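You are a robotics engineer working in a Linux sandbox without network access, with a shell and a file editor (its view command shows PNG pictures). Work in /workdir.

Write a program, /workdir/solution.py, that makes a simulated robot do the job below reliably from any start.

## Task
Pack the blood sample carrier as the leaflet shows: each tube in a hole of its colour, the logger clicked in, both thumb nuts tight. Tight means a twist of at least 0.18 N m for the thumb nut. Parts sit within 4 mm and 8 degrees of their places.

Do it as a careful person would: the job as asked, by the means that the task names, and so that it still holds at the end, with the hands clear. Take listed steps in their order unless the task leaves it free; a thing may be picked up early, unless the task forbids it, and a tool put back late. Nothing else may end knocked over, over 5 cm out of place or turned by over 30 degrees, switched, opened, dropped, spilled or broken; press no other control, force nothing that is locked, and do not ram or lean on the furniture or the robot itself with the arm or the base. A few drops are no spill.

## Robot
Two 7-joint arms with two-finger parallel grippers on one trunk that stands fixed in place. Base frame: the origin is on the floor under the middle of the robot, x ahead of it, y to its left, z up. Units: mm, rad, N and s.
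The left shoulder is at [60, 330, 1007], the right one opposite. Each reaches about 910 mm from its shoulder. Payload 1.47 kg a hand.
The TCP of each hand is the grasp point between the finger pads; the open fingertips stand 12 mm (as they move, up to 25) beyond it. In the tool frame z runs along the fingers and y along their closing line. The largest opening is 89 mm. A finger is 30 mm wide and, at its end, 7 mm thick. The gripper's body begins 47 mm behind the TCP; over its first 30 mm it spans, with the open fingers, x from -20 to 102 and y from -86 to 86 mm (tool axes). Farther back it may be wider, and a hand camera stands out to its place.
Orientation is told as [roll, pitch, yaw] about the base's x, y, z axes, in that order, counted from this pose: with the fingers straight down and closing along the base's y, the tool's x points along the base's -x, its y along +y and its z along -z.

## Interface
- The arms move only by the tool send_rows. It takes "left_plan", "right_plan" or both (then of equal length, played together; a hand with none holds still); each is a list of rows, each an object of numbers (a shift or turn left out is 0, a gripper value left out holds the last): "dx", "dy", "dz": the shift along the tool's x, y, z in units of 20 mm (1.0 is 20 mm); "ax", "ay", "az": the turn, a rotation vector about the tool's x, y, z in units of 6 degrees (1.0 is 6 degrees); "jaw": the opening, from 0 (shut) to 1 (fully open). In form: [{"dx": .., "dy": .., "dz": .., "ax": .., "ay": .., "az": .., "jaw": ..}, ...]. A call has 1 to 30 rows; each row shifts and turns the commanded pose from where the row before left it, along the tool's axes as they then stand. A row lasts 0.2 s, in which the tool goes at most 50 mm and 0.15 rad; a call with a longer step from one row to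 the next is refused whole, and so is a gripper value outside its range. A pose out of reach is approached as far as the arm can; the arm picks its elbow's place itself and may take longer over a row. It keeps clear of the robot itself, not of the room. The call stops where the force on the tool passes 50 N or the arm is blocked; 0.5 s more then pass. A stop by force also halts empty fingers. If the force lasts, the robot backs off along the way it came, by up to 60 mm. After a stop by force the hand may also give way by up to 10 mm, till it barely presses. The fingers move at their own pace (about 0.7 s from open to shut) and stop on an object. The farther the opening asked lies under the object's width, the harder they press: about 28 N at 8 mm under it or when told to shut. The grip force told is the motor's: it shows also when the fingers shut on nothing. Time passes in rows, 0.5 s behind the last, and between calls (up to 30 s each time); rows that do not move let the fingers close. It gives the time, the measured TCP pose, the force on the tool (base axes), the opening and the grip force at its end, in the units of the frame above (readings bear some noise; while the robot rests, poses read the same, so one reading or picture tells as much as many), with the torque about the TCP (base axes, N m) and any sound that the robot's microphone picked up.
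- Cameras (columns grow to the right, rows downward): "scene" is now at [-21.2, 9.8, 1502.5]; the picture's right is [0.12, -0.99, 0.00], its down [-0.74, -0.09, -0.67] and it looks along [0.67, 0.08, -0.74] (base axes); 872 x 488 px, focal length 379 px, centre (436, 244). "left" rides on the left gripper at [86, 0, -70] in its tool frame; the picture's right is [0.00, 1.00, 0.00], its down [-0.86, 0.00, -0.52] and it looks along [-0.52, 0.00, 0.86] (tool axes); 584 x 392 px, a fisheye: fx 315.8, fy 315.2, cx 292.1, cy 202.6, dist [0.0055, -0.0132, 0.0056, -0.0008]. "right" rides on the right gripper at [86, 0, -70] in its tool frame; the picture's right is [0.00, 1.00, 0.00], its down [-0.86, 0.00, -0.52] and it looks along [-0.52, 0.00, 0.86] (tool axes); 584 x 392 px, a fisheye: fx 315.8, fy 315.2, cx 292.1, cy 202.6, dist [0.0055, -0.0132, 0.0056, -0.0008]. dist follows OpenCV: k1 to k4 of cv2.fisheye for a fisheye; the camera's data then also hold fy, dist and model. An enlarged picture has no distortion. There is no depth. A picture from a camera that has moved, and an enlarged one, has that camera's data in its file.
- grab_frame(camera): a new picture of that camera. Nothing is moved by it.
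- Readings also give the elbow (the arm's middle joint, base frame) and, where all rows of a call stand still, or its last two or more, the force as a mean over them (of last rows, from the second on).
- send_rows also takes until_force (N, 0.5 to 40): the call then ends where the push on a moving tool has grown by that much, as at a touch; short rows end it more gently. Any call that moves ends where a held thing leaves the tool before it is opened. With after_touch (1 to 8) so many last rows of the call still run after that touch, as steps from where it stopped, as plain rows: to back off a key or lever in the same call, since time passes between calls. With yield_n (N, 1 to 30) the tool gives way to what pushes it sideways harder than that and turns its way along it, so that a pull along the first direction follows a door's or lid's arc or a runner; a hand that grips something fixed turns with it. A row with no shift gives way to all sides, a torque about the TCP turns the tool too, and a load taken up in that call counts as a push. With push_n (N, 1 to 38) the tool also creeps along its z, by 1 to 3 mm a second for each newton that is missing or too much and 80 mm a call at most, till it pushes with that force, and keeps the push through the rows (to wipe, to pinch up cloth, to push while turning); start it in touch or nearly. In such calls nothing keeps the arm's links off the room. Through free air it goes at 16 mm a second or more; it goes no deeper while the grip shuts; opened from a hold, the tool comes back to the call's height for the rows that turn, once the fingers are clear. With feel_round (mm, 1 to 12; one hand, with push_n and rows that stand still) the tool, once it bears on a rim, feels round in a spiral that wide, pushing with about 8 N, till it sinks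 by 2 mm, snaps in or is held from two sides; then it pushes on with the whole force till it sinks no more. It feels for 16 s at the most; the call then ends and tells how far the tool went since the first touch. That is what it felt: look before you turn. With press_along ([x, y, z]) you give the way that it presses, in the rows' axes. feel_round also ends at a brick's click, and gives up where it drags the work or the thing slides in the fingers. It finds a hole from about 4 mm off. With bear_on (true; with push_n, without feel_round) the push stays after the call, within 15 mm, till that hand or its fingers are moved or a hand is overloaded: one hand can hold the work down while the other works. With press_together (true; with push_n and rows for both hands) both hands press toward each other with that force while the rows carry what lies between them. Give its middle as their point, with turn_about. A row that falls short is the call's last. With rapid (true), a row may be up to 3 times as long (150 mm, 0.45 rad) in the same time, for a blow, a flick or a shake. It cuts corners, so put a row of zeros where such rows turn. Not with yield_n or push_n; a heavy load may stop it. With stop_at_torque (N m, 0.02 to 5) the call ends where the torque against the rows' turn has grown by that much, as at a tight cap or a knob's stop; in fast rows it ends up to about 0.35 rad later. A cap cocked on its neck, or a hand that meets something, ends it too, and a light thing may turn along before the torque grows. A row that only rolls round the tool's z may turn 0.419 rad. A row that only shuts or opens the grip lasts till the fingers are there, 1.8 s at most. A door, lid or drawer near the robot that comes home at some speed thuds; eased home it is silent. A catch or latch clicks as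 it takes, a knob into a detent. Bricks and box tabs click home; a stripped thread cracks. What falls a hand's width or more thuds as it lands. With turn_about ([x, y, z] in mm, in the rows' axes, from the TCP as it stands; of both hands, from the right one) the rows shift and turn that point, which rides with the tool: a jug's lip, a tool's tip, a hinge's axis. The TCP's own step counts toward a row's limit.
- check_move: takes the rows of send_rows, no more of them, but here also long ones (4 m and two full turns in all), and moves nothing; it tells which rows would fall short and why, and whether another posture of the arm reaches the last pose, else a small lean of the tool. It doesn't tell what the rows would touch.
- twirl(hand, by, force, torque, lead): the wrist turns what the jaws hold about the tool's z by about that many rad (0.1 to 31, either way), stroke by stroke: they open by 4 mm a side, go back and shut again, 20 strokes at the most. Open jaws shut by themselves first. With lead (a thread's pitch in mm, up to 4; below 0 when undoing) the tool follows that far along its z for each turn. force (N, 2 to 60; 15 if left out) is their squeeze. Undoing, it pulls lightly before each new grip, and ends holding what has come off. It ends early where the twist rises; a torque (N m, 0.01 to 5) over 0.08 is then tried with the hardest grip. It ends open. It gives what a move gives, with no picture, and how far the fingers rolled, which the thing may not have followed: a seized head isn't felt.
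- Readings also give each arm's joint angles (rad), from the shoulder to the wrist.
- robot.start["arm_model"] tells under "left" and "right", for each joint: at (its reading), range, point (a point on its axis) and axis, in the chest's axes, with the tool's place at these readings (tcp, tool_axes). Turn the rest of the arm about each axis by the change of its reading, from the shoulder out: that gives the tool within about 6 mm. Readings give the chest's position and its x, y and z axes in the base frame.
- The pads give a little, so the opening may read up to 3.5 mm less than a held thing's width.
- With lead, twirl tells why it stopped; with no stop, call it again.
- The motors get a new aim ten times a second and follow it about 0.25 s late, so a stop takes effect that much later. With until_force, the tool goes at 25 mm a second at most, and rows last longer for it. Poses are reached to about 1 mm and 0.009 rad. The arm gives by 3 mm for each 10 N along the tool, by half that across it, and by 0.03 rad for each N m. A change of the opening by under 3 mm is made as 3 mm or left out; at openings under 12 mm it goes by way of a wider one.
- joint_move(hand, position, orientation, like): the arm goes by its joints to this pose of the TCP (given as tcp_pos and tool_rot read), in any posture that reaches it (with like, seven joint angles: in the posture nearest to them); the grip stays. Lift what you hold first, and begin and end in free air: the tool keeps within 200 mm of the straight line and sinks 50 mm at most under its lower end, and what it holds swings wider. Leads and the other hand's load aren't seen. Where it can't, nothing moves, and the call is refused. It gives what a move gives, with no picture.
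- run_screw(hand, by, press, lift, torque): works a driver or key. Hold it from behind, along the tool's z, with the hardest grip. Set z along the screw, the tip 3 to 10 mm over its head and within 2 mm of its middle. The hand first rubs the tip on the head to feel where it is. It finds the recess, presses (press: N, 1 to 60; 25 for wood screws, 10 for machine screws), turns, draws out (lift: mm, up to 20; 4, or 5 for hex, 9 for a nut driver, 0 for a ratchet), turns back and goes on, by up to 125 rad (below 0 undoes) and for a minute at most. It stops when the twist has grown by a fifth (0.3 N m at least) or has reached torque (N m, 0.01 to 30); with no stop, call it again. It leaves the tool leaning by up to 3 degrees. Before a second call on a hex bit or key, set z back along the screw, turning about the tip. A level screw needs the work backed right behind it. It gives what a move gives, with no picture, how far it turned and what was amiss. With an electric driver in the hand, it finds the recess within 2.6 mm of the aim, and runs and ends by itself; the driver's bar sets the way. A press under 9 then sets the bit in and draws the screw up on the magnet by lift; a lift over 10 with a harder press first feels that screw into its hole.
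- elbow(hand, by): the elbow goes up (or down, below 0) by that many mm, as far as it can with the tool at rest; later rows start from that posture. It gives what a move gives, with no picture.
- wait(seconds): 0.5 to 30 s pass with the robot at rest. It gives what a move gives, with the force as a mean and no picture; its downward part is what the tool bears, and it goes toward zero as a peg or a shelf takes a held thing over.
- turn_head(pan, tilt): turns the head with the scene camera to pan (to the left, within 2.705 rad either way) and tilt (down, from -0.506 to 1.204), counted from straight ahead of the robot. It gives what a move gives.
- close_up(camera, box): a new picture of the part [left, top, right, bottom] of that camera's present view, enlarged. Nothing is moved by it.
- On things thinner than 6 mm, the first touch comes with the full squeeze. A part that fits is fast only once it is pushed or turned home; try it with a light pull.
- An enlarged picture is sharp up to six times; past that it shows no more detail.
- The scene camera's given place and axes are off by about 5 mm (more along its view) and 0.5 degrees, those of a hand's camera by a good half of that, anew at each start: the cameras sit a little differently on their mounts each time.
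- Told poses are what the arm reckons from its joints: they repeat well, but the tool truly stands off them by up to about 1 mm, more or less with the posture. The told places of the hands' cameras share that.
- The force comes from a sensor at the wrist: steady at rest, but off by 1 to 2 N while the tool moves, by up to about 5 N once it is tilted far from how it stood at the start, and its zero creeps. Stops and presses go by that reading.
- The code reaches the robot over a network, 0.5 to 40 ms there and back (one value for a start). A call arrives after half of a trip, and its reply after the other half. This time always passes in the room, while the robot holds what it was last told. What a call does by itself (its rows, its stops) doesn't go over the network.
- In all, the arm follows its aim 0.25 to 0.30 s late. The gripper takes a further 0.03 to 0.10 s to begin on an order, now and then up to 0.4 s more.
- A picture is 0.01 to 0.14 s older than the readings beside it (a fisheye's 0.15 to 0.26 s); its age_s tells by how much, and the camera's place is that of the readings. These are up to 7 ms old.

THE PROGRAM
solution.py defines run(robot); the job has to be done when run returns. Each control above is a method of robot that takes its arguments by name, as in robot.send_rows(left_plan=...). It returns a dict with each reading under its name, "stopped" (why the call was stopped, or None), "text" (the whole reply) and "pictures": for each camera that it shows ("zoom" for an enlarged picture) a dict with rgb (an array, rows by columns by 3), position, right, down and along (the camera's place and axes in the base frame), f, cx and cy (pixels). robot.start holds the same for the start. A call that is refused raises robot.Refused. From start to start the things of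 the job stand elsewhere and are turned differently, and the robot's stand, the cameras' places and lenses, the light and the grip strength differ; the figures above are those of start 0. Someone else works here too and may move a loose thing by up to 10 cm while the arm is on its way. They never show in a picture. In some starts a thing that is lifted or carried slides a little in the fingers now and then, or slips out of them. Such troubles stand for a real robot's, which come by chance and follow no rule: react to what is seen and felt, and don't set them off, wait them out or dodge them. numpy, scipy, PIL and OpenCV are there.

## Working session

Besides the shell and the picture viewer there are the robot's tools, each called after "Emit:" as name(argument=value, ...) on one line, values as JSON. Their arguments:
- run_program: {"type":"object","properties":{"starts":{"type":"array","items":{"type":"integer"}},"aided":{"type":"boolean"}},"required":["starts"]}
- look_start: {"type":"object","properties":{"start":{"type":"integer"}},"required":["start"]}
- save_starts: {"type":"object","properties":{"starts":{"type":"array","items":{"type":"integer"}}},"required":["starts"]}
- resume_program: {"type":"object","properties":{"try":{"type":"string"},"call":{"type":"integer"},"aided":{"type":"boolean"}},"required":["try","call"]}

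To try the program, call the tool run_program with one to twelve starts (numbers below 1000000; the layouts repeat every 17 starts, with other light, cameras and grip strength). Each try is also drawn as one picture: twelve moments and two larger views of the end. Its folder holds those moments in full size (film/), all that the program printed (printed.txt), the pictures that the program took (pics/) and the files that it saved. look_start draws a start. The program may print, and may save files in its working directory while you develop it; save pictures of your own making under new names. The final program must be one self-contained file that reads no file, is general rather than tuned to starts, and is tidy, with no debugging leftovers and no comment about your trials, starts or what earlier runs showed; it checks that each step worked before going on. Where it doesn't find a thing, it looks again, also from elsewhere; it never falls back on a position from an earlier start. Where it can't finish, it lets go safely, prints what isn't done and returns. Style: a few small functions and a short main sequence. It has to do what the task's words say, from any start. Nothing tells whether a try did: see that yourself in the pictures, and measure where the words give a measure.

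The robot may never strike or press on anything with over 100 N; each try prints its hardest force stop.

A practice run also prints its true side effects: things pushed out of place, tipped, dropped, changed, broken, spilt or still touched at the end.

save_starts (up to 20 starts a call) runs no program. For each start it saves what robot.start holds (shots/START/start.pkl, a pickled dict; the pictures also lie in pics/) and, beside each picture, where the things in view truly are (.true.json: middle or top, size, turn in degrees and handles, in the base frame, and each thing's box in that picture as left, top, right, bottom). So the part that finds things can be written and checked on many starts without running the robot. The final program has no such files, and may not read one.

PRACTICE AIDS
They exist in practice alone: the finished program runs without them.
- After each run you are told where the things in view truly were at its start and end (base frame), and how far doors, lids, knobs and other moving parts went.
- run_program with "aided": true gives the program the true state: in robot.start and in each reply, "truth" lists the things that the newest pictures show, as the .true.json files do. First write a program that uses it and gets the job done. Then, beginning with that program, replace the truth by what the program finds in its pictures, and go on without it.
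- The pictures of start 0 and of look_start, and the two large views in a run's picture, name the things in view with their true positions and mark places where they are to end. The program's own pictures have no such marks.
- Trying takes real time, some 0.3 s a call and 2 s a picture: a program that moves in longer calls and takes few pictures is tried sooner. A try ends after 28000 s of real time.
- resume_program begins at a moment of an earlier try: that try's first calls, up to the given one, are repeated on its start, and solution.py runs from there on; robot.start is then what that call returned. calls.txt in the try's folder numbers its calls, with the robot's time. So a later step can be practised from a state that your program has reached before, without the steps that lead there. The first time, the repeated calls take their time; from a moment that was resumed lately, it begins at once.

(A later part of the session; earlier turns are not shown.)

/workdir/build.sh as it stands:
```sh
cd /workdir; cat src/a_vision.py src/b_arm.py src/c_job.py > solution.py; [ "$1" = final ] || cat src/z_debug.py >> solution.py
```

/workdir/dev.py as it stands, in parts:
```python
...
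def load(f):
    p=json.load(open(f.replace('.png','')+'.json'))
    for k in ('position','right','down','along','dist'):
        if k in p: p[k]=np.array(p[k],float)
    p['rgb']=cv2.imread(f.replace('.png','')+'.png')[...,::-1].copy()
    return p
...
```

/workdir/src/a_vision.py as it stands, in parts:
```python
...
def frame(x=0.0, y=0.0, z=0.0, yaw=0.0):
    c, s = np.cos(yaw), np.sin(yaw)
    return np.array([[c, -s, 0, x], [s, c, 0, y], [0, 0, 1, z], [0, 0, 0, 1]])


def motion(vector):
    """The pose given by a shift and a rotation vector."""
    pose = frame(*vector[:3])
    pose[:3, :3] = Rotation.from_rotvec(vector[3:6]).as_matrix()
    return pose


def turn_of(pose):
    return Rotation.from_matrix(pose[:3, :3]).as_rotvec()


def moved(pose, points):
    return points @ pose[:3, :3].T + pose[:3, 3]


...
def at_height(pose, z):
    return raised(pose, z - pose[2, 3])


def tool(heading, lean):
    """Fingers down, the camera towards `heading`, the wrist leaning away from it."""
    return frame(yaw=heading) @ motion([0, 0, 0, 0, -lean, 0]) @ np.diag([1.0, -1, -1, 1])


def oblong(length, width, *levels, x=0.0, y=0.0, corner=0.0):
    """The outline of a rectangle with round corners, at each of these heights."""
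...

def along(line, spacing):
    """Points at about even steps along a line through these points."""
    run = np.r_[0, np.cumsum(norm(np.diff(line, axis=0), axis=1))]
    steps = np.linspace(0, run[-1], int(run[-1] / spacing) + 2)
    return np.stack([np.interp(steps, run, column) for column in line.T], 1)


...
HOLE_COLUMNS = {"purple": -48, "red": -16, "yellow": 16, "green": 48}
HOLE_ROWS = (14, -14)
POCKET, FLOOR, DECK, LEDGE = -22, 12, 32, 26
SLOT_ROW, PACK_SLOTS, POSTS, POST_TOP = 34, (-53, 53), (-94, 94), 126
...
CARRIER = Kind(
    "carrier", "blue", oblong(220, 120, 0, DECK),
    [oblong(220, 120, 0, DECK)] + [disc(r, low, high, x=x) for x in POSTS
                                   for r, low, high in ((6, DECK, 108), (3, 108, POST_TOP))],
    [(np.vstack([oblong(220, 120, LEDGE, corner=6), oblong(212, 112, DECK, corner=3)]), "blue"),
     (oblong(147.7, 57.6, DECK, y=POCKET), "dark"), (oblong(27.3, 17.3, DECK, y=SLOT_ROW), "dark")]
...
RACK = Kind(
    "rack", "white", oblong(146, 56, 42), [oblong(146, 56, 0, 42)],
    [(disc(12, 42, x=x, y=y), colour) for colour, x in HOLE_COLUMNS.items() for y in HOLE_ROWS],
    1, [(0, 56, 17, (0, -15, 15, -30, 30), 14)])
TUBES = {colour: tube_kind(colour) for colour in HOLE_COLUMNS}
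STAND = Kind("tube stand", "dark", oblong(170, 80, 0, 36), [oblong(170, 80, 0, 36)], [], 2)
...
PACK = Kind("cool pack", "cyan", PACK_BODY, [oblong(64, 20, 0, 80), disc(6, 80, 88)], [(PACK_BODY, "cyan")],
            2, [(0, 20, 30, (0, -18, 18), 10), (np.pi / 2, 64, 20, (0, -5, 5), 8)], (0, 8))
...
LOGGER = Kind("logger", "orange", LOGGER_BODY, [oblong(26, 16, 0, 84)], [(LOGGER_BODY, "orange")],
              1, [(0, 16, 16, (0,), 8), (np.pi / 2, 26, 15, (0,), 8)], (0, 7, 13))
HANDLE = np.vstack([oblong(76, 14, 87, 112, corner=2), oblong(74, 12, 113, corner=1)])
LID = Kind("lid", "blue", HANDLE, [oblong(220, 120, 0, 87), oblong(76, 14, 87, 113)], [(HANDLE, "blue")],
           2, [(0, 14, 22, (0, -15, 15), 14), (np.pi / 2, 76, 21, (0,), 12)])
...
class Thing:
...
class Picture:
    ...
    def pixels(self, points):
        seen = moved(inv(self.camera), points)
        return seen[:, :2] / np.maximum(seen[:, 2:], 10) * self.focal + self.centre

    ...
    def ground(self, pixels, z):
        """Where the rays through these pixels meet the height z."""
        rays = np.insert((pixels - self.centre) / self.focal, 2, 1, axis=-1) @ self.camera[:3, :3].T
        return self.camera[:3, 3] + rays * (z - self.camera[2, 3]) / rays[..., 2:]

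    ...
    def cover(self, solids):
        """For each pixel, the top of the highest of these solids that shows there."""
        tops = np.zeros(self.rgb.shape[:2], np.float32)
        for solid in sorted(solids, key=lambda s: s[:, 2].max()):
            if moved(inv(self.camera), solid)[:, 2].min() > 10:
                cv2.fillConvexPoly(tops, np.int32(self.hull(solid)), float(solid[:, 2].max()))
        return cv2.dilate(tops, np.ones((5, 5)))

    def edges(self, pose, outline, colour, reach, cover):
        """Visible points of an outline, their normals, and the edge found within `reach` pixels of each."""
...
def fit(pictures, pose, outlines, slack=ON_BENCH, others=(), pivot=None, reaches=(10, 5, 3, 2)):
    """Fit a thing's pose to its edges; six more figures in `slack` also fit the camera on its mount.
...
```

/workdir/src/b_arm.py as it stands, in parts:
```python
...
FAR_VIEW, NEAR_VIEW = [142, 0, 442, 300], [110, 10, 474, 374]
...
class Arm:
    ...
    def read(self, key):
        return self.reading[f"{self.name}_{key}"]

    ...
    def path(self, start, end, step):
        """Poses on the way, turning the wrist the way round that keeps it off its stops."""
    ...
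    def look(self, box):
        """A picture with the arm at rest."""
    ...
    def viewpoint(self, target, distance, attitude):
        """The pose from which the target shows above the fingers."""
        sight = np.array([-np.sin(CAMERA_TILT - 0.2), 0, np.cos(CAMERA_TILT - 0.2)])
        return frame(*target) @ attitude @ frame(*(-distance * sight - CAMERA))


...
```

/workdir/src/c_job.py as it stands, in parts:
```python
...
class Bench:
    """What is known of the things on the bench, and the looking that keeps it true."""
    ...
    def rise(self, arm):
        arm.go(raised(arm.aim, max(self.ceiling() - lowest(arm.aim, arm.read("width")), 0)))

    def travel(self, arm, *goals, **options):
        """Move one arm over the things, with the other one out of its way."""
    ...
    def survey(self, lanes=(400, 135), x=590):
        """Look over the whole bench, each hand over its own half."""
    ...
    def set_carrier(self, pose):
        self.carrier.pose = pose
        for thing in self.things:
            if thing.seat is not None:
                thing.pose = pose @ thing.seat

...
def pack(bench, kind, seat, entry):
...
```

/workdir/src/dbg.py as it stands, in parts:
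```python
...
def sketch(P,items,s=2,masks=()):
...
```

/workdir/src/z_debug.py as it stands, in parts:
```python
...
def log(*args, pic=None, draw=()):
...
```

View /workdir/runs/017_start14/o042.jpg

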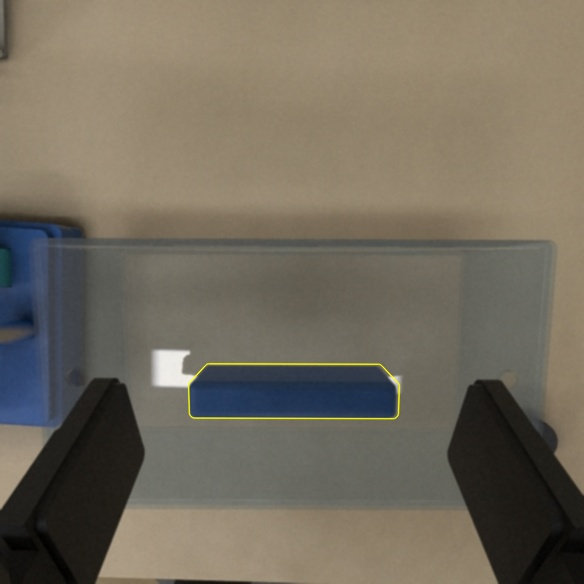

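```bash
cd /workdir; ls runs/017_start14 | head -80; cat runs/017_start14/printed.txt; grep -n . runs/017_start14/calls.txt | tail -60 | cut -c1-140; cat src/dbg.py src/t_spot.py src/t2.py dev.py; cat lay.txt | head -60
```

```text
calls.txt
film
film.png
log.txt
o001.jpg
o001.pkl
o002.jpg
o002.pkl
o003.jpg
o003.pkl
o004.jpg
o004.pkl
o005.jpg
o005.pkl
o006.jpg
o006.pkl
o007.jpg
o007.pkl
o008.jpg
o008.pkl
o009.jpg
o009.pkl
o010.jpg
o010.pkl
o011.jpg
o011.pkl
o012.jpg
o012.pkl
o013.jpg
o013.pkl
o014.jpg
o014.pkl
o015.jpg
o015.pkl
o016.jpg
o016.pkl
o017.jpg
o017.pkl
o018.jpg
o018.pkl
o019.jpg
o019.pkl
o020.jpg
o020.pkl
o021.jpg
o021.pkl
o022.jpg
o022.pkl
o023.jpg
o023.pkl
o024.jpg
o024.pkl
o025.jpg
o025.pkl
o026.jpg
o026.pkl
o027.jpg
o027.pkl
o028.jpg
o028.pkl
o029.jpg
o029.pkl
o030.jpg
o030.pkl
o031.jpg
o031.pkl
o032.jpg
o032.pkl
o033.jpg
o033.pkl
o034.jpg
o034.pkl
o035.jpg
o035.pkl
o036.jpg
o036.pkl
o037.jpg
o037.pkl
o038.jpg
o038.pkl
TROUBLE lid the lid is not where it was
TROUBLE lid the lid is not where it was
TROUBLE lid the lid is not where it was
TROUBLE lid the lid is not where it was
Traceback (most recent call last):
  File "solution.py", line 783, in run
    pack(bench, LID, frame(0, 0, LEDGE), 17)
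    ~~~~^^^^^^^^^^^^^^^^^^^^^^^^^^^^^^^^^^^^
  File "solution.py", line 730, in pack
    raise Trouble("gave up")
<run_path>.Trouble: gave up
400:400 531.6 s send_rows
401:401 531.6 s close_up
402:402 532.6 s send_rows
403:403 535.0 s send_rows
404:404 535.9 s send_rows
405:405 536.0 s close_up
406:406 536.8 s send_rows
407:407 537.5 s send_rows
408:408 538.3 s send_rows
409:409 542.3 s send_rows
410:410 543.0 s send_rows
411:411 544.4 s send_rows
412:412 545.4 s send_rows
413:413 545.4 s close_up
414:414 546.2 s send_rows
415:415 548.6 s send_rows
416:416 549.5 s send_rows
417:417 549.6 s close_up
418:418 550.4 s send_rows
419:419 552.9 s send_rows
420:420 554.5 s send_rows
421:421 555.9 s send_rows
422:422 556.8 s send_rows
423:423 556.9 s close_up
424:424 557.6 s send_rows
425:425 560.0 s send_rows
426:426 561.0 s send_rows
427:427 561.0 s close_up
428:428 562.0 s send_rows
429:429 564.4 s send_rows
430:430 565.3 s send_rows
431:431 565.4 s close_up
432:432 566.2 s send_rows
433:433 566.9 s send_rows
434:434 567.7 s send_rows
435:435 570.9 s send_rows
436:436 571.6 s send_rows
437:437 573.0 s send_rows
438:438 574.0 s send_rows
439:439 574.0 s close_up
440:440 574.8 s send_rows
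441:441 577.2 s send_rows
442:442 578.2 s send_rows
443:443 578.2 s close_up
444:444 579.0 s send_rows
445:445 581.6 s send_rows
446:446 582.3 s send_rows
447:447 583.7 s send_rows
448:448 584.7 s send_rows
449:449 584.7 s close_up
450:450 585.5 s send_rows
451:451 587.9 s send_rows
452:452 588.9 s send_rows
453:453 588.9 s close_up
454:454 589.8 s send_rows
455:455 592.2 s send_rows
456:456 593.2 s send_rows
457:457 593.2 s close_up
458:458 594.0 s send_rows
459:459 594.8 s send_rows
import sys;sys.path[:0]=['.','src']
import cv2,numpy as np
def sketch(P,items,s=2,masks=()):
    im=np.clip(P.rgb[...,::-1],0,255).astype(np.uint8).copy()
    im=cv2.resize(im,None,fx=s,fy=s,interpolation=cv2.INTER_CUBIC)
    for c in masks:
        for b in P.blobs(c): cv2.polylines(im,[np.int32((b+.5)*s)],True,(255,0,255),1)
    for pose,outlines in items:
        for V,c in outlines:
            h=P.hull(V@pose[:3,:3].T+pose[:3,3]); cv2.polylines(im,[np.round(((h+.5)*s-.5)*16).astype(np.int32)],True,(0,255,255),1,cv2.LINE_AA,4)
    return im
import sys,time,glob,json;sys.path[:0]=['.','src']
from a_vision import *
from dev import load
np.set_printoptions(precision=1,suppress=True)
names={'carrier':'sample carrier','rack':'white tube rack','lid':'carrier lid','logger':'temperature logger'}
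kinds=list(STOCK)
for d in sorted(glob.glob('runs/00[89]_start*'),key=lambda s:int(s.split('start')[1])):
    n=int(d.split('start')[1]);th=json.load(open(f'shots/{n}/pics/000_scene.true.json'))['things']
    t0=time.time();hits={i:[] for i in range(len(th))};false=[];st=[]
    for k,f in enumerate(('008','010','014','016')):
        p=load(f'{d}/pics/{f}_zoom')
        if k%2==0: g=np.array([150,135,112])/np.median(p['rgb'][100:440].reshape(-1,3),0)
        P=Picture(p,g,np.eye(4),[])
        for kind in kinds:
            for t in spot(P,kind,746 if kind in TUBES.values() else 740):
                nm=names.get(kind.name,kind.name.replace(' tube',' sample tube'))
                m=[i for i,q in enumerate(th) if q['name']==nm and norm(np.array(q['centre'][:2])-t.pose[:2,3])<14]
                if m:
                    dy=(np.degrees(np.arctan2(t.pose[1,0],t.pose[0,0]))-th[m[0]]['yaw']); per=360/kind.turns if kind.name!='logger' else 180; dy=(dy+per/2)%per-per/2
                    hits[m[0]].append((t.score,dy if kind.turns<=2 else 0))
                elif kind is STAND: pass
                else: false.append(f'{kind.name}@{t.pose[0,3]:.0f},{t.pose[1,3]:.0f}:{t.score:.2f}')
    print(n,f'{time.time()-t0:.1f}s','stand',st,' '.join(th[i]['name'].split()[-1][:3]+':'+(f'{max(h)[0]:.2f}'+(f'({max(h)[1]:.0f})' if abs(max(h)[1])>1.5 else '') if h else 'MISS') for i,h in hits.items() if 'tube' not in th[i]['name'][-4:] or not h or max(h)[0]<.7),'| false',len(false),[f for f in false if float(f.split(':')[1])>.55][:4])
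import sys,time,glob,json;sys.path[:0]=['.','src']
from a_vision import *
from dev import load
from dbg import sketch
K={'sample carrier':CARRIER,'white tube rack':RACK,'carrier lid':LID,'temperature logger':LOGGER,'cool pack':PACK,'thumb nut':NUT,**{c+' sample tube':k for c,k in TUBES.items()}}
ims=[]
for n,f in((11,'010'),(11,'014')):
    d=glob.glob(f'runs/00[89]_start{n}')[0];th=json.load(open(f'shots/{n}/pics/000_scene.true.json'))['things']
    p=load(f'{d}/pics/{f}_zoom');P=Picture(p,np.array([150,135,112])/np.median(p['rgb'][100:440].reshape(-1,3),0),np.eye(4),[])
    it=[]
    for t in th:
        k=K[t['name']];T,s,v,_=fit([P],frame(*t['centre'][:2],t['foot_top_z'][0],np.radians(t['yaw'])),k.outlines)
        if v>.3: it.append((T,k.outlines));print(k.name,round(s,2),round(v,2),max([round(overlay(P,cv2.convexHull(np.float32(b)),k,T)[0],2) for b in P.blobs(k.colour)],default=0))
    ims.append(sketch(P,it,3,('white','dark','cyan','blue','orange'))[450:1350,800:1750] if f=='010' else sketch(P,it,3,('white','dark','cyan','blue','orange'))[450:1350,500:1300])
cv2.imwrite('m.png',np.hstack(ims))
import numpy as np, cv2, json
from base import *
np.set_printoptions(precision=2, suppress=True, linewidth=200)
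def load(f):
    p=json.load(open(f.replace('.png','')+'.json'))
    for k in ('position','right','down','along','dist'):
        if k in p: p[k]=np.array(p[k],float)
    p['rgb']=cv2.imread(f.replace('.png','')+'.png')[...,::-1].copy()
    return p
def ortho(pic,o,u,v,ur,vr,s=4,grid=10,gain=1):
    U,V=np.meshgrid(np.arange(ur[0],ur[1],1/s),np.arange(vr[1],vr[0],-1/s))
    P=np.array(o)+U[...,None]*np.array(u)+V[...,None]*np.array(v)
    uv=(proj(pic,P)-0.5).astype(np.float32)
    im=cv2.remap(np.ascontiguousarray(pic['rgb'][...,::-1]),uv[...,0],uv[...,1],cv2.INTER_CUBIC)
    im=np.clip(255*(im/255.)**(1/gain),0,255).astype(np.uint8)
    ov=im.copy()
    if grid:
        for a in range(int(np.ceil(ur[0]/grid))*grid,int(ur[1]),grid):
            x=int((a-ur[0])*s); cv2.line(ov,(x,0),(x,im.shape[0]),(0,255,0) if a else (0,0,255),1)
        for a in range(int(np.ceil(vr[0]/grid))*grid,int(vr[1]),grid):
            y=int((vr[1]-a)*s); cv2.line(ov,(0,y),(im.shape[1],y),(0,255,0) if a else (0,0,255),1)
        im=cv2.addWeighted(im,.7,ov,.3,0)
        for a in range(int(np.ceil(ur[0]/grid/2))*grid*2,int(ur[1]),grid*2): cv2.putText(im,str(a),(int((a-ur[0])*s),10),0,.35,(0,255,255))
        for a in range(int(np.ceil(vr[0]/grid/2))*grid*2,int(vr[1]),grid*2): cv2.putText(im,str(a),(0,int((vr[1]-a)*s)),0,.35,(0,255,255))
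    return im
0 16 [475.8, 355.2, 1029.6] [384.5, -76.2, 1094.3] [0.12, 0.834] [-0.0, 0.2, 1007.0] [-1.047, -0.339, 0.859, 2.073, 0.265, 1.306, 2.854] [0.707, -0.223, -0.038, 1.911, -0.009, 1.452, -2.47]
    sample carrier (732.0, 102.0, 803.0) [220.0, 120.0, 126.0] -106.0 [740.0, 866.0]
    white tube rack (687.0, 485.0, 761.0) [146.0, 56.0, 42.0] 174.0 [740.0, 782.0]
    carrier lid (676.0, -179.0, 796.0) [220.0, 120.0, 113.0] -95.0 [740.0, 853.0]
    cool pack (790.0, -83.0, 784.0) [64.0, 20.0, 88.0] -69.0 [740.0, 828.0]
    cool pack (561.0, -113.0, 784.0) [64.0, 20.0, 88.0] 114.0 [740.0, 828.0]
    temperature logger (578.0, 92.0, 782.0) [26.0, 16.0, 84.0] -103.0 [740.0, 824.0]
    thumb nut (541.0, -240.0, 749.0) [28.0, 28.0, 18.0] 73.0 [740.0, 758.0]
    thumb nut (526.0, 134.0, 749.0) [28.0, 28.0, 18.0] -121.0 [740.0, 758.0]
1 16 [410.9, 213.4, 1024.6] [370.1, -127.7, 1084.0] [-0.278, 0.873] [-0.2, 0.1, 1006.9] [0.658, -0.386, -0.286, 2.239, -0.112, 1.276, -2.716] [1.054, -0.4, -0.38, 2.066, -0.145, 1.45, -2.423]
    sample carrier (702.0, -89.0, 803.0) [220.0, 120.0, 126.0] -95.0 [740.0, 866.0]
    white tube rack (598.0, 179.0, 761.0) [146.0, 56.0, 42.0] -78.0 [740.0, 782.0]
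    carrier lid (691.0, -401.0, 796.0) [220.0, 120.0, 113.0] 109.0 [740.0, 853.0]
    cool pack (562.0, -198.0, 784.0) [64.0, 20.0, 88.0] -48.0 [740.0, 828.0]
    cool pack (555.0, -361.0, 784.0) [64.0, 20.0, 88.0] 107.0 [740.0, 828.0]
    temperature logger (618.0, 59.0, 782.0) [26.0, 16.0, 84.0] -79.0 [740.0, 824.0]
    thumb nut (797.0, 109.0, 749.0) [28.0, 28.0, 18.0] 133.0 [740.0, 758.0]
    thumb nut (585.0, 2.0, 749.0) [28.0, 28.0, 18.0] -46.0 [740.0, 758.0]
2 16 [297.1, 652.9, 1070.4] [376.9, -107.2, 1096.5] [0.03, 0.85] [0.0, 0.0, 1006.9] [-0.48, -0.291, -0.391, 2.019, -0.112, 1.393, 2.306] [0.885, -0.314, -0.225, 1.981, -0.068, 1.466, -2.461]
    sample carrier (696.0, 58.0, 803.0) [220.0, 120.0, 126.0] 3.0 [740.0, 866.0]
    white tube rack (576.0, 285.0, 761.0) [146.0, 56.0, 42.0] -90.0 [740.0, 782.0]
    carrier lid (724.0, -228.0, 796.0) [220.0, 120.0, 113.0] -109.0 [740.0, 853.0]
    cool pack (530.0, -28.0, 784.0) [64.0, 20.0, 88.0] 107.0 [740.0, 828.0]
    cool pack (573.0, -277.0, 784.0) [64.0, 20.0, 88.0] -120.0 [740.0, 828.0]
    temperature logger (675.0, 196.0, 782.0) [26.0, 16.0, 84.0] -126.0 [740.0, 824.0]
    thumb nut (548.0, 151.0, 749.0) [28.0, 28.0, 18.0] 126.0 [740.0, 758.0]
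    thumb nut (547.0, -111.0, 749.0) [28.0, 28.0, 18.0] 96.0 [740.0, 758.0]
3 16 [324.2, 630.5, 1050.0] [444.9, -127.1, 1054.5] [-0.066, 0.848] [0.2, 0.1, 1007.1] [-0.166, -0.328, -0.583, 2.073, -0.183, 1.349, 2.456] [0.817, -0.159, -0.305, 1.953, -0.049, 1.34, -2.616]
    sample carrier (714.0, 9.0, 803.0) [220.0, 120.0, 126.0] -95.0 [740.0, 866.0]
    white tube rack (594.0, 365.0, 761.0) [146.0, 56.0, 42.0] 112.0 [740.0, 782.0]
    carrier lid (743.0, -261.0, 796.0) [220.0, 120.0, 113.0] -100.0 [740.0, 853.0]
    cool pack (568.0, -166.0, 784.0) [64.0, 20.0, 88.0] 115.0 [740.0, 828.0]
    cool pack (586.0, -380.0, 784.0) [64.0, 20.0, 88.0] -68.0 [740.0, 828.0]
    temperature logger (636.0, 182.0, 782.0) [26.0, 16.0, 84.0] -91.0 [740.0, 824.0]
    thumb nut (595.0, 65.0, 749.0) [28.0, 28.0, 18.0] 9.0 [740.0, 758.0]
    thumb nut (585.0, 4.0, 749.0) [28.0, 28.0, 18.0] 53.0 [740.0, 758.0]
4 16 [399.9, 233.6, 1036.1] [483.9, -99.8, 990.6] [-0.192, 0.88] [-0.1, 0.0, 1007.1] [1.419, -0.737, -0.838, 2.224, -0.525, 1.478, -2.354] [0.407, 0.028, 0.091, 1.941, -0.003, 1.175, -2.642]
    sample carrier (665.0, -26.0, 803.0) [220.0, 120.0, 126.0] -84.0 [740.0, 866.0]
    white tube rack (551.0, 216.0, 761.0) [146.0, 56.0, 42.0] 82.0 [740.0, 782.0]
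    carrier lid (676.0, -331.0, 796.0) [220.0, 120.0, 113.0] 95.0 [740.0, 853.0]
    cool pack (543.0, -398.0, 784.0) [64.0, 20.0, 88.0] 125.0 [740.0, 828.0]
    cool pack (537.0, -251.0, 784.0) [64.0, 20.0, 88.0] -178.0 [740.0, 828.0]
    temperature logger (527.0, 38.0, 782.0) [26.0, 16.0, 84.0] -93.0 [740.0, 824.0]
    thumb nut (561.0, -185.0, 749.0) [28.0, 28.0, 18.0] -64.0 [740.0, 758.0]
    thumb nut (787.0, 84.0, 749.0) [28.0, 28.0, 18.0] -7.0 [740.0, 758.0]
5 16 [305.6, 645.9, 1053.5] [444.0, -130.9, 1011.1] [-0.038, 0.826] [0.0, 0.0, 1007.0] [-0.407, -0.298, -0.435, 2.068, -0.127, 1.349, 2.347] [0.937, -0.164, -0.428, 2.075, -0.072, 1.216, -2.602]
    sample carrier (710.0, 8.0, 803.0) [220.0, 120.0, 126.0] -80.0 [740.0, 866.0]
    white tube rack (550.0, 278.0, 761.0) [146.0, 56.0, 42.0] -80.0 [740.0, 782.0]
    carrier lid (685.0, -394.0, 796.0) [220.0, 120.0, 113.0] 167.0 [740.0, 853.0]
    cool pack (559.0, -252.0, 784.0) [64.0, 20.0, 88.0] 174.0 [740.0, 828.0]
    cool pack (677.0, -223.0, 784.0) [64.0, 20.0, 88.0] -150.0 [740.0, 828.0]
    temperature logger (587.0, 110.0, 782.0) [26.0, 16.0, 84.0] -102.0 [740.0, 824.0]
    thumb nut (772.0, -167.0, 749.0) [28.0, 28.0, 18.0] -155.0 [740.0, 758.0]
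    thumb nut (525.0, 120.0, 749.0) [28.0, 28.0, 18.0] -52.0 [740.0, 758.0]
6 16 [490.2, 391.4, 1069.9] [457.9, -64.8, 1028.3] [-0.086, 0.836] [-0.0, 0.1, 1007.0] [-1.389, -0.365, 1.052, 1.901, 0.316, 1.435, 2.733] [-0.066, 0.0, 0.654, 1.864, -0.002, 1.279, -2.553]
    sample carrier (682.0, 46.0, 803.0) [220.0, 120.0, 126.0] -90.0 [740.0, 866.0]
    white tube rack (560.0, 250.0, 761.0) [146.0, 56.0, 42.0] -109.0 [740.0, 782.0]
    carrier lid (696.0, -279.0, 796.0) [220.0, 120.0, 113.0] 98.0 [740.0, 853.0]
    cool pack (544.0, -175.0, 784.0) [64.0, 20.0, 88.0] 120.0 [740.0, 828.0]
    cool pack (806.0, 4.0, 784.0) [64.0, 20.0, 88.0] 96.0 [740.0, 828.0]
```

View /workdir/start0/pics/000_scene.png

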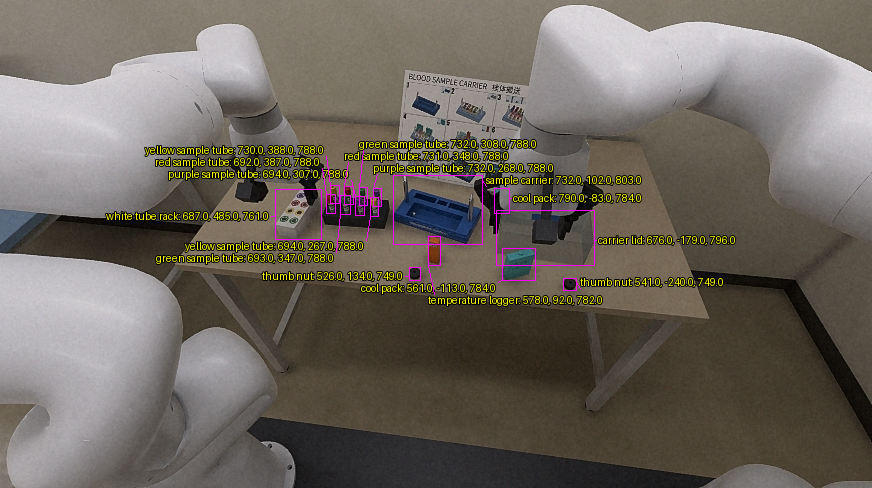

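```bash
cd /workdir; cat > src/ld.py <<'E'
import sys,pickle,glob,json;sys.path[:0]=['.','src']
from a_vision import *
from dbg import sketch
np.set_printoptions(precision=2,suppress=True,linewidth=180)
def getpic(run,n):
    d=pickle.load(open(f'runs/{run}/o{n:03d}.pkl','rb'))
    P=Picture.__new__(Picture)
    P.rgb=cv2.imdecode(d['jpg'],1)[...,::-1].astype(np.float32).copy(); P.hsv=cv2.cvtColor(P.rgb,cv2.COLOR_RGB2HSV)
    P.focal,P.centre,P.camera=d['focal'],d['centre'],d['camera'];P.channels={}
    P.fingers=np.zeros(P.rgb.shape[:2],bool)
    return P,d
E
cat > src/t3.py <<'E'
from ld import *
P,d=getpic('017_start14',42)
pose=d['draw'][0][0]; print(pose, P.camera)
im=np.clip(P.rgb[...,::-1]*1.5,0,255).astype(np.uint8)
cv2.imwrite('m.png',cv2.resize(im[200:540,0:584],None,fx=2.6,fy=2.6,interpolation=cv2.INTER_CUBIC))
th=json.load(open('shots/14/pics/000_scene.true.json'))['things']
for t in th:
    if 'lid' in t['name'] or 'nut' in t['name'] or 'carrier' in t['name']: print(t)
E
python3 src/t3.py
```

```text
[[   0.03    1.      0.    662.54]
 [  -1.      0.03    0.   -155.54]
 [   0.     -0.      1.    739.68]
 [   0.      0.      0.      1.  ]] [[   0.03   -0.99   -0.11  708.89]
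 [  -1.     -0.03   -0.   -153.64]
 [  -0.      0.11   -0.99  985.24]
 [   0.      0.      0.      1.  ]]
{'name': 'sample carrier', 'centre': [675.0, 87.0, 803.0], 'size': [220.0, 120.0, 126.0], 'yaw': -92.0, 'tilt': 0, 'foot_top_z': [740.0, 866.0], 'box': [380, 216, 451, 261]}
{'name': 'carrier lid', 'centre': [663.0, -157.0, 796.0], 'size': [220.0, 120.0, 113.0], 'yaw': -88.0, 'tilt': 0, 'foot_top_z': [740.0, 853.0], 'box': [457, 220, 535, 266]}
{'name': 'thumb nut', 'centre': [781.0, 113.0, 749.0], 'size': [28.0, 28.0, 18.0], 'yaw': -143.0, 'tilt': 0, 'foot_top_z': [740.0, 758.0], 'box': [408, 218, 416, 226]}
{'name': 'thumb nut', 'centre': [607.0, -311.0, 749.0], 'size': [28.0, 28.0, 18.0], 'yaw': 23.0, 'tilt': 0, 'foot_top_z': [740.0, 758.0], 'box': [538, 259, 549, 269]}
```

View /workdir/m.png

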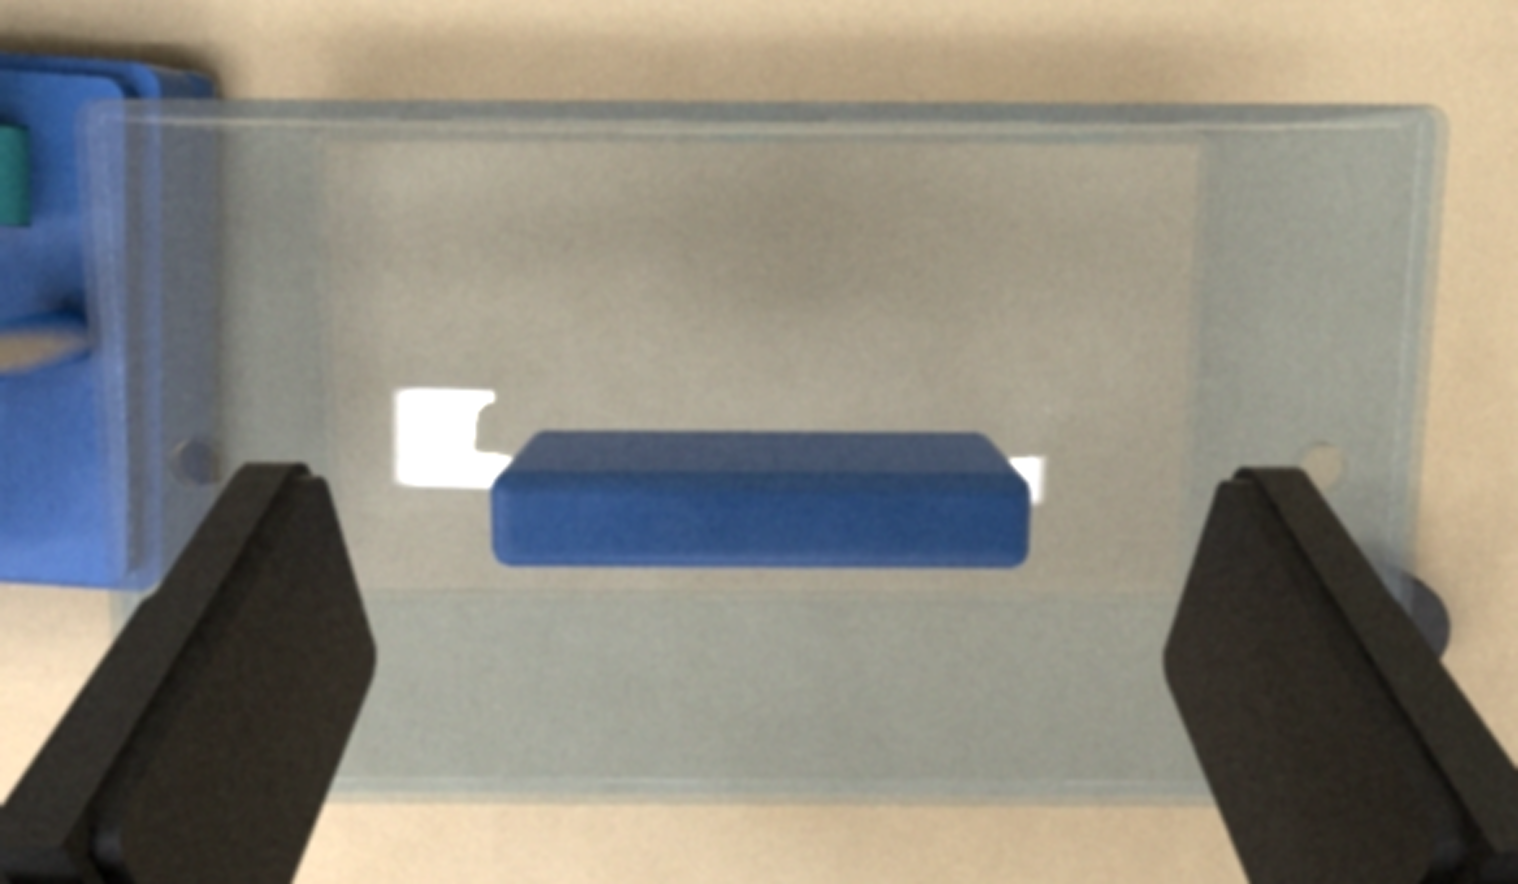

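```bash
cd /workdir; cat > src/t3.py <<'E'
from ld import *
from scipy.optimize import least_squares
from dev import load
pics=[]
for n in (42,43):
    P,d=getpic('017_start14',n); pics.append(P)
    P.fingers=cv2.dilate(np.uint8(P.rgb.max(2)<45),np.ones((9,9)))>0
pose=d['draw'][0][0]
BODY=np.vstack([oblong(220,120,0,85,corner=3),oblong(216,116,87,corner=2)])
for L,W,top in ((220,120,87),):
    T,s,v,_=fit(pics[:1],pose,[(BODY,'glass')],(30,30,30,1e-4,1e-4,.3),reaches=(20,10,5,3,2)); print(T[:3,3],np.degrees(turn_of(T)),s,v)
T,s,v,_=fit(pics[:1],at_height(pose,739.3),[(BODY,'glass')],reaches=(20,10,5,3,2)); print(T[:3,3],np.degrees(turn_of(T)),s,v)
P=pics[0]
def at(px,z): return moved(inv(T),P.ground(np.array(px,float)/2.6+(0,200)-0.5,T[2,3]+z))
print('holes',at([[197,462],[1322,463]],87))
print('handle top',at([[492,520],[1031,520],[760,568],[760,473]],113))
print('handle foot',at([[535,432],[985,433]],87), at([[535,432],[985,433]],90))
print('inner foot',at([[330,140],[1200,142],[760,590]],0))
im=sketch(P,[(T,[(BODY,0),(HANDLE,0)])],3)
cv2.imwrite('m.png',im[600:1620])
E
python3 src/t3.py
```

```text
[ 662.   -155.02  739.73] [  0.    0.  -88.5] 0.8163934426229508 0.7860824742268041
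[ 661.97 -155.32  739.3 ] [ -0.     0.   -88.47] 0.8098360655737705 0.7881136950904393
holes [[-93.1    1.11  87.  ]
 [ 92.07   1.72  87.  ]]
handle top [[-37.5    0.53 113.  ]
 [ 37.21   0.85 113.  ]
 [ -0.31  -6.22 113.  ]
 [ -0.36   7.38 113.  ]]
handle foot [[-37.29   6.39  87.  ]
 [ 36.52   6.53  87.  ]] [[-36.6    7.16  90.  ]
 [ 35.82   7.3   90.  ]]
inner foot [[-106.25   57.31    0.  ]
 [ 107.33   57.63    0.  ]
 [  -0.18  -57.32   -0.  ]]
```

View /workdir/m.png

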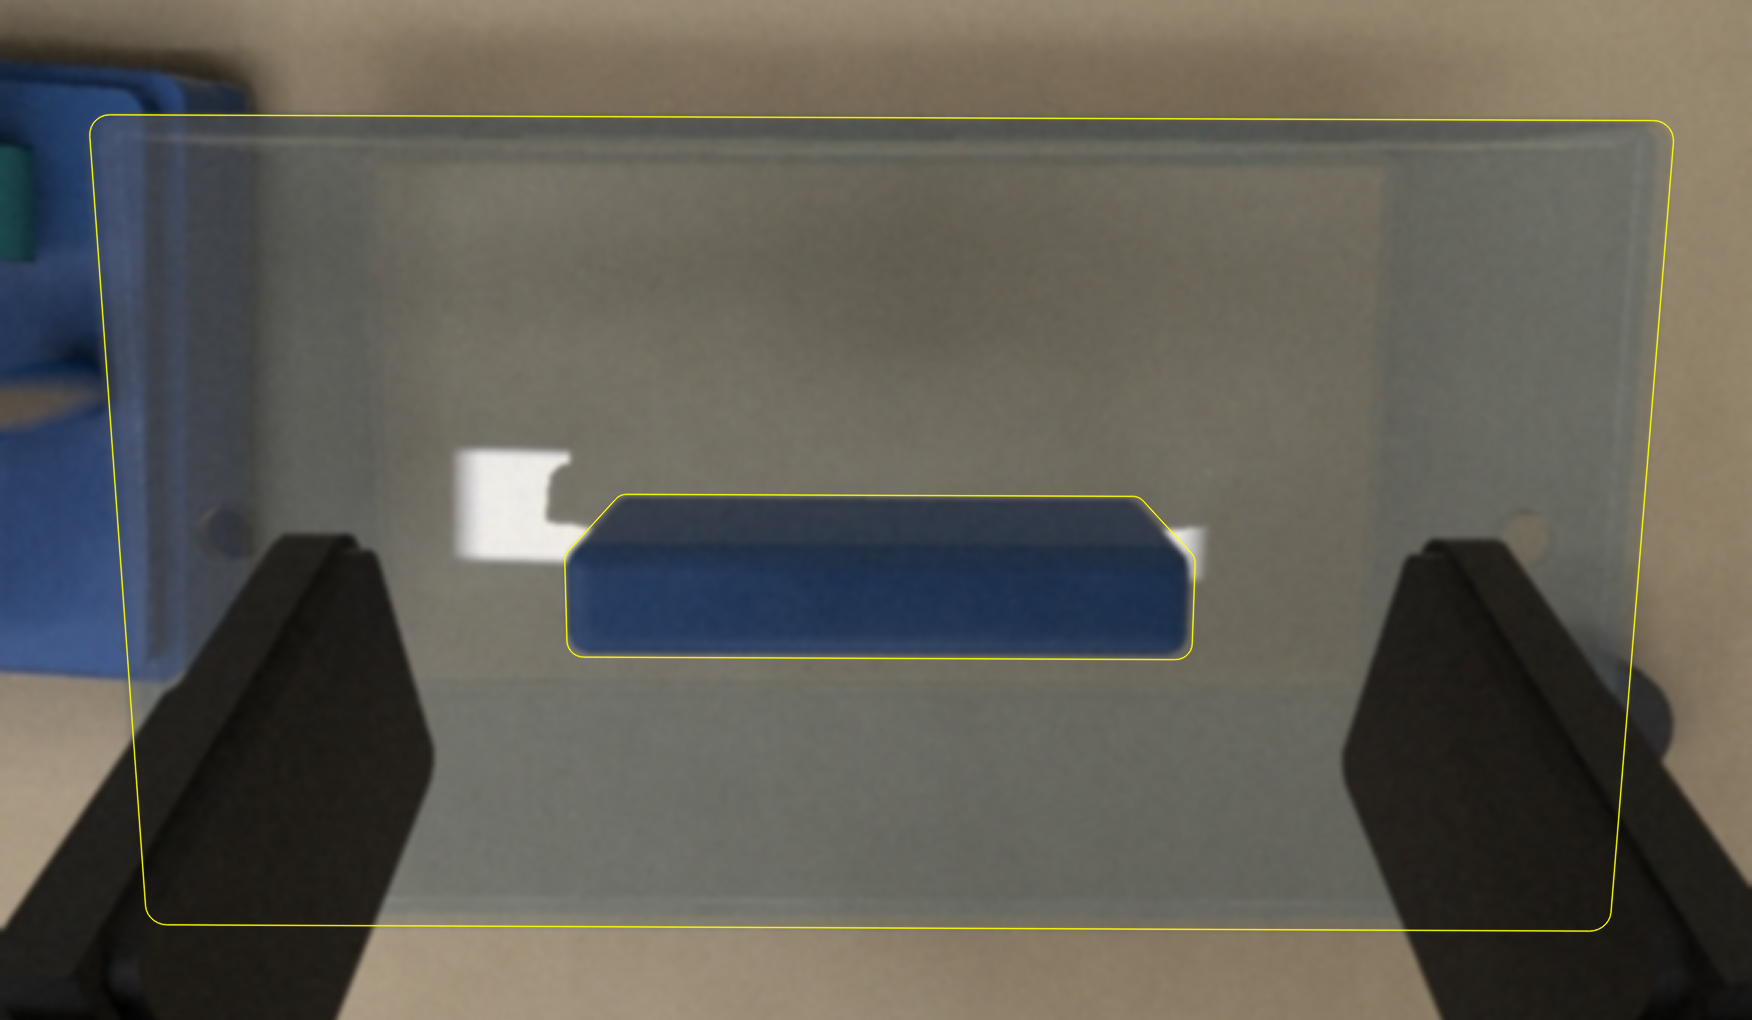

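```bash
cd /workdir; cat > src/t3.py <<'E'
from ld import *
from dev import load
pics=[]
for n in (42,43):
    P,d=getpic('017_start14',n); pics.append(P)
    P.fingers=cv2.dilate(np.uint8(P.rgb.max(2)<45),np.ones((9,9)))>0
pose=at_height(d['draw'][0][0],739.3)
def block(l,w,lo,hi,r,r0=0):
    return np.vstack([oblong(l,w,lo+r0,hi-r,corner=r),oblong(l-.6*r,w-.6*r,hi-.3*r,corner=.7*r),oblong(l-2*r,w-2*r,hi,corner=.01)])
def res(P,T,o,c):
    pts,n,f,_=P.edges(T,o,c,3,P.cover([])); e=((P.pixels(moved(T,pts))-f)*n).sum(1); e=e[np.isfinite(e)]
    return np.round(np.percentile(e,[10,50,90]),2)
for top in (84,85,86,87):
  for r in (1.5,3):
    B=block(220,120,0,top,r)
    T,s,v,_=fit(pics[:1],pose,[(B,'glass')],reaches=(20,10,5,3,2)); print('body',top,r,T[:3,3],np.degrees(turn_of(T))[2],round(s,2),res(pics[0],T,B,'glass'))
for lo in (84,85,87):
  for r in (2,3,4):
    B=block(76,14,lo,113,r)
    T,s,v,_=fit(pics[:1],pose,[(B,'blue')],reaches=(20,10,5,3,2)); print('handle',lo,r,T[:3,3],np.degrees(turn_of(T))[2],round(s,2),res(pics[0],T,B,'blue'))
E
python3 src/t3.py
```

```text
body 84 1.5 [ 662.33 -156.75  739.3 ] -88.52025430356564 0.79 [-0.15  0.13  0.54]
body 84 3 [ 662.37 -157.52  739.3 ] -88.4826616647723 0.68 [-1.42 -0.25  0.08]
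body 85 1.5 [ 662.18 -156.06  739.3 ] -88.5015251973122 0.53 [-2.5  -0.1   0.19]
body 85 3 [ 662.34 -156.82  739.3 ] -88.5119901740853 0.8 [-0.28  0.03  0.39]
body 86 1.5 [ 662.01 -155.39  739.3 ] -88.47790911753408 0.79 [-0.88 -0.3   0.02]
body 86 3 [ 662.26 -156.14  739.3 ] -88.51204351102405 0.58 [-2.78 -0.01  0.36]
body 87 1.5 [ 662.06 -154.7   739.3 ] -88.52031457344528 0.8 [-0.03  0.24  0.65]
body 87 3 [ 662.06 -155.46  739.3 ] -88.47984345100818 0.78 [-1.19 -0.3   0.01]
handle 84 2 [ 662.02 -154.96  739.3 ] -88.50368085607137 0.53 [-0.02  1.06  2.88]
handle 84 3 [ 661.59 -155.02  739.3 ] -88.48937869036683 0.66 [-0.18  0.17  1.9 ]
handle 84 4 [ 661.14 -155.09  739.3 ] -88.45139183656889 0.84 [-1.53  0.23  0.92]
handle 85 2 [ 661.97 -155.01  739.3 ] -88.38442681891377 0.54 [0.05 1.12 2.34]
handle 85 3 [ 661.57 -155.03  739.3 ] -88.46868935301048 0.86 [-0.16  0.22  1.34]
handle 85 4 [ 661.18 -155.2   739.3 ] -88.5396435027594 0.84 [-1.6   0.15  0.41]
handle 87 2 [ 661.89 -154.98  739.3 ] -88.4511652623085 0.87 [0.22 0.63 1.39]
handle 87 3 [ 661.6  -155.02  739.3 ] -88.50894222076266 1.0 [-0.2   0.08  0.33]
handle 87 4 [ 661.36 -155.36  739.3 ] -88.52344517844207 0.86 [-1.65 -0.43 -0.15]
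```

```bash
cd /workdir; python3 - <<'E'
import re
s=open('src/a_vision.py').read()
s=s.replace('''def along(line, spacing):''','''def block(length, width, low, high, radius):
    """The outline of a box whose upper edges are rounded."""
    return np.vstack([oblong(length, width, low, high - radius, corner=radius)]
                     + [oblong(length - 2 * inset, width - 2 * inset, high - sunk, corner=radius - inset + 0.01)
                        for inset, sunk in ((0.3 * radius, 0.3 * radius), (radius, 0))])


def along(line, spacing):''')
s=s.replace('HANDLE = np.vstack([oblong(76, 14, 87, 112, corner=2), oblong(74, 12, 113, corner=1)])','HANDLE = block(76, 14, 87, 113, 3)')
s=s.replace('[(HANDLE, "blue")],','[(HANDLE, "blue"), (block(220, 120, 0, 87, 1.5), "glass")],')
open('src/a_vision.py','w').write(s)
E
cat > src/y_test.py <<'E'

def resume14(robot):
    bench = Bench(robot)
    L, R = bench.arms
    R.mount = motion([-1.5, 2.7, 8.3, -0.004, 0.001, -0.003]); R.bench = 739.7
    L.mount = motion([-4.1, -0.3, -2.0, 0.004, -0.004, 0.002]); L.bench = 738.7
    bench.carrier = Thing(CARRIER, frame(674.9, 87.8, 738.7, np.radians(-91.9))); bench.things.append(bench.carrier)
    seats = [(RACK, frame(0, POCKET, FLOOR))] + [(TUBES[c], frame(x, POCKET + y, FLOOR + 8)) for c, x in HOLE_COLUMNS.items() for y in HOLE_ROWS]
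    seats += [(PACK, frame(x, SLOT_ROW, FLOOR)) for x in PACK_SLOTS] + [(LOGGER, frame(0, SLOT_ROW, FLOOR))]
    bench.things += [Thing(k, None, seat=s) for k, s in seats]
    bench.things.append(Thing(STAND, frame(756.3, 321.1, 740, np.radians(88.1))))
    bench.set_carrier(bench.carrier.pose)
    return bench

def run(robot):
    bench = resume14(robot)
    bench.survey()
    for t in bench.things: log(t.kind.name, t.score, t.pose)
    pack(bench, LID, frame(0, 0, LEDGE), 17)
    for arm in bench.arms:
        bench.travel(arm, arm.viewpoint(moved(bench.carrier.pose, np.array([-94 * arm.side, 0, 120.])), 170, tool(0, 0.5)), jaw=60)
        log("post", pic=arm.look(FAR_VIEW), draw=[(bench.carrier.pose, CARRIER)])
    bench.rise(arm)
E
echo 'cd /workdir; cat src/a_vision.py src/b_arm.py src/c_job.py > solution.py; [ "$1" = final ] || cat src/z_debug.py >> solution.py; [ "$1" = test ] && cat src/y_test.py >> solution.py; true' > build.sh; sh build.sh test; python3 -c "import ast;ast.parse(open('solution.py').read())"; python3 src/t_spot.py | cut -c1-150
```

```text
0 0.7s stand [] car:0.89 rac:0.92 lid:0.79 pac:0.98 pac:0.83 log:0.96 nut:0.90 nut:0.94 | false 1 []
1 0.8s stand [] car:0.90 rac:0.95 lid:0.62 pac:0.97 pac:0.92 log:0.89 nut:0.83 nut:0.95 | false 2 []
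2 0.7s stand [] car:0.92 rac:0.95 lid:0.71 pac:0.96 pac:0.95 log:0.94 nut:0.92 nut:0.94 | false 2 []
3 0.7s stand [] car:0.89 rac:0.95 lid:0.85 pac:0.92 pac:0.87 log:0.91 nut:0.97 nut:0.96 | false 2 []
4 0.8s stand [] car:0.90 rac:0.92 lid:0.71 pac:0.88 pac:0.93 log:0.97(2) nut:0.95 nut:0.94 | false 5 []
5 0.7s stand [] car:0.91 rac:0.96 lid:0.58 pac:0.89 pac:0.95 log:0.95 nut:0.87 nut:0.90 | false 5 []
6 0.7s stand [] car:0.94 rac:0.94 lid:MISS pac:0.94 pac:0.92 log:0.95 nut:0.85 nut:0.95 | false 4 ['yellow tube@551,233:0.58']
7 0.7s stand [] car:0.94 rac:0.91 lid:0.78 pac:0.93 pac:0.95 log:0.89 nut:0.89 nut:0.90 | false 2 []
8 0.9s stand [] car:0.95 rac:0.89 lid:0.70 pac:0.96 pac:0.90 log:0.95 nut:0.96 nut:0.78 | false 3 []
9 0.8s stand [] car:0.95 rac:0.94 lid:0.78 pac:0.98 pac:0.95 log:0.93 nut:0.93 nut:0.88 | false 3 []
10 0.7s stand [] car:0.95 rac:0.98 lid:0.66 pac:0.92 pac:0.95 log:0.92 nut:0.96 nut:0.90 | false 4 []
11 0.7s stand [] car:0.93 rac:0.93 lid:0.73 pac:0.94 pac:0.88 log:0.92 nut:0.79 nut:0.96 | false 0 []
12 0.7s stand [] car:0.94 rac:0.96 lid:0.58 pac:0.92 pac:0.89 log:0.84 nut:0.91 nut:0.96 | false 3 []
13 0.7s stand [] car:0.91 rac:0.93 lid:0.75 pac:0.96 pac:0.95 log:0.97 nut:0.96 nut:0.94 | false 3 []
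14 0.7s stand [] car:0.94 rac:0.91 lid:0.57 pac:0.95 pac:0.93 log:0.96 nut:0.97 nut:0.86 | false 3 []
15 0.8s stand [] car:0.72 rac:0.91 lid:0.48 pac:0.97 pac:0.90 log:0.97 nut:0.92 nut:0.97 | false 5 ['red tube@600,281:0.56']
16 0.6s stand [] car:0.94 rac:0.95 lid:0.84 pac:0.94 pac:0.94 log:0.95 nut:0.97 nut:0.78 | false 2 []
```

Emit:
resume_program(try="017_start14", call=372)

```text
start 14: the program ran to its end; ended at 564 s after 55 calls; force stops 0; side effects: none; picture: runs/018_start14/film.png
truly, at the start (base frame, mm): sample carrier middle [675.0, 87.0, 803.0], turned -92.0 degrees; white tube rack middle [640.0, 327.0, 761.0], turned 63.0 degrees; carrier lid middle [663.0, -157.0, 796.0], turned -88.0 degrees; purple sample tube middle [741.0, 307.0, 788.0], turned -92.0 degrees; purple sample tube middle [777.0, 265.0, 788.0], turned -92.0 degrees; red sample tube middle [744.0, 387.0, 788.0], turned -42.0 degrees; red sample tube middle [780.0, 345.0, 788.0], turned -42.0 degrees; yellow sample tube middle [739.0, 267.0, 788.0], turned -117.0 degrees; yellow sample tube middle [782.0, 385.0, 788.0], turned -117.0 degrees; green sample tube middle [742.0, 347.0, 788.0], turned -67.0 degrees; green sample tube middle [779.0, 305.0, 788.0], turned -67.0 degrees; cool pack middle [549.0, -16.0, 784.0], turned -153.0 degrees; cool pack middle [547.0, -123.0, 784.0], turned 106.0 degrees; temperature logger middle [525.0, 61.0, 782.0], turned -111.0 degrees; thumb nut middle [781.0, 113.0, 749.0], turned -143.0 degrees; thumb nut middle [607.0, -311.0, 749.0], turned 23.0 degrees
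truly, at the end (base frame, mm): sample carrier middle [675.0, 87.0, 803.0], turned -92.0 degrees; white tube rack middle [653.0, 89.0, 773.0], turned -92.0 degrees; carrier lid middle [676.0, 87.0, 822.0], turned -92.0 degrees; purple sample tube middle [640.0, 138.0, 802.0], turned -94.0 degrees; purple sample tube middle [668.0, 137.0, 802.0], turned -67.0 degrees; red sample tube middle [667.0, 105.0, 802.0], turned -133.0 degrees; red sample tube middle [639.0, 105.0, 802.0], turned -49.0 degrees; yellow sample tube middle [666.0, 72.0, 802.0], turned 153.0 degrees; yellow sample tube middle [639.0, 73.0, 802.0], turned -112.0 degrees; green sample tube middle [666.0, 40.0, 802.0], turned -155.0 degrees; green sample tube middle [637.0, 41.0, 802.0], turned -67.0 degrees; cool pack middle [711.0, 139.0, 796.0], turned -92.0 degrees; cool pack middle [708.0, 33.0, 796.0], turned 88.0 degrees; temperature logger middle [709.0, 86.0, 794.0], turned 88.0 degrees; thumb nut middle [781.0, 113.0, 749.0], turned -143.0 degrees; thumb nut middle [607.0, -311.0, 749.0], turned 23.0 degrees
```

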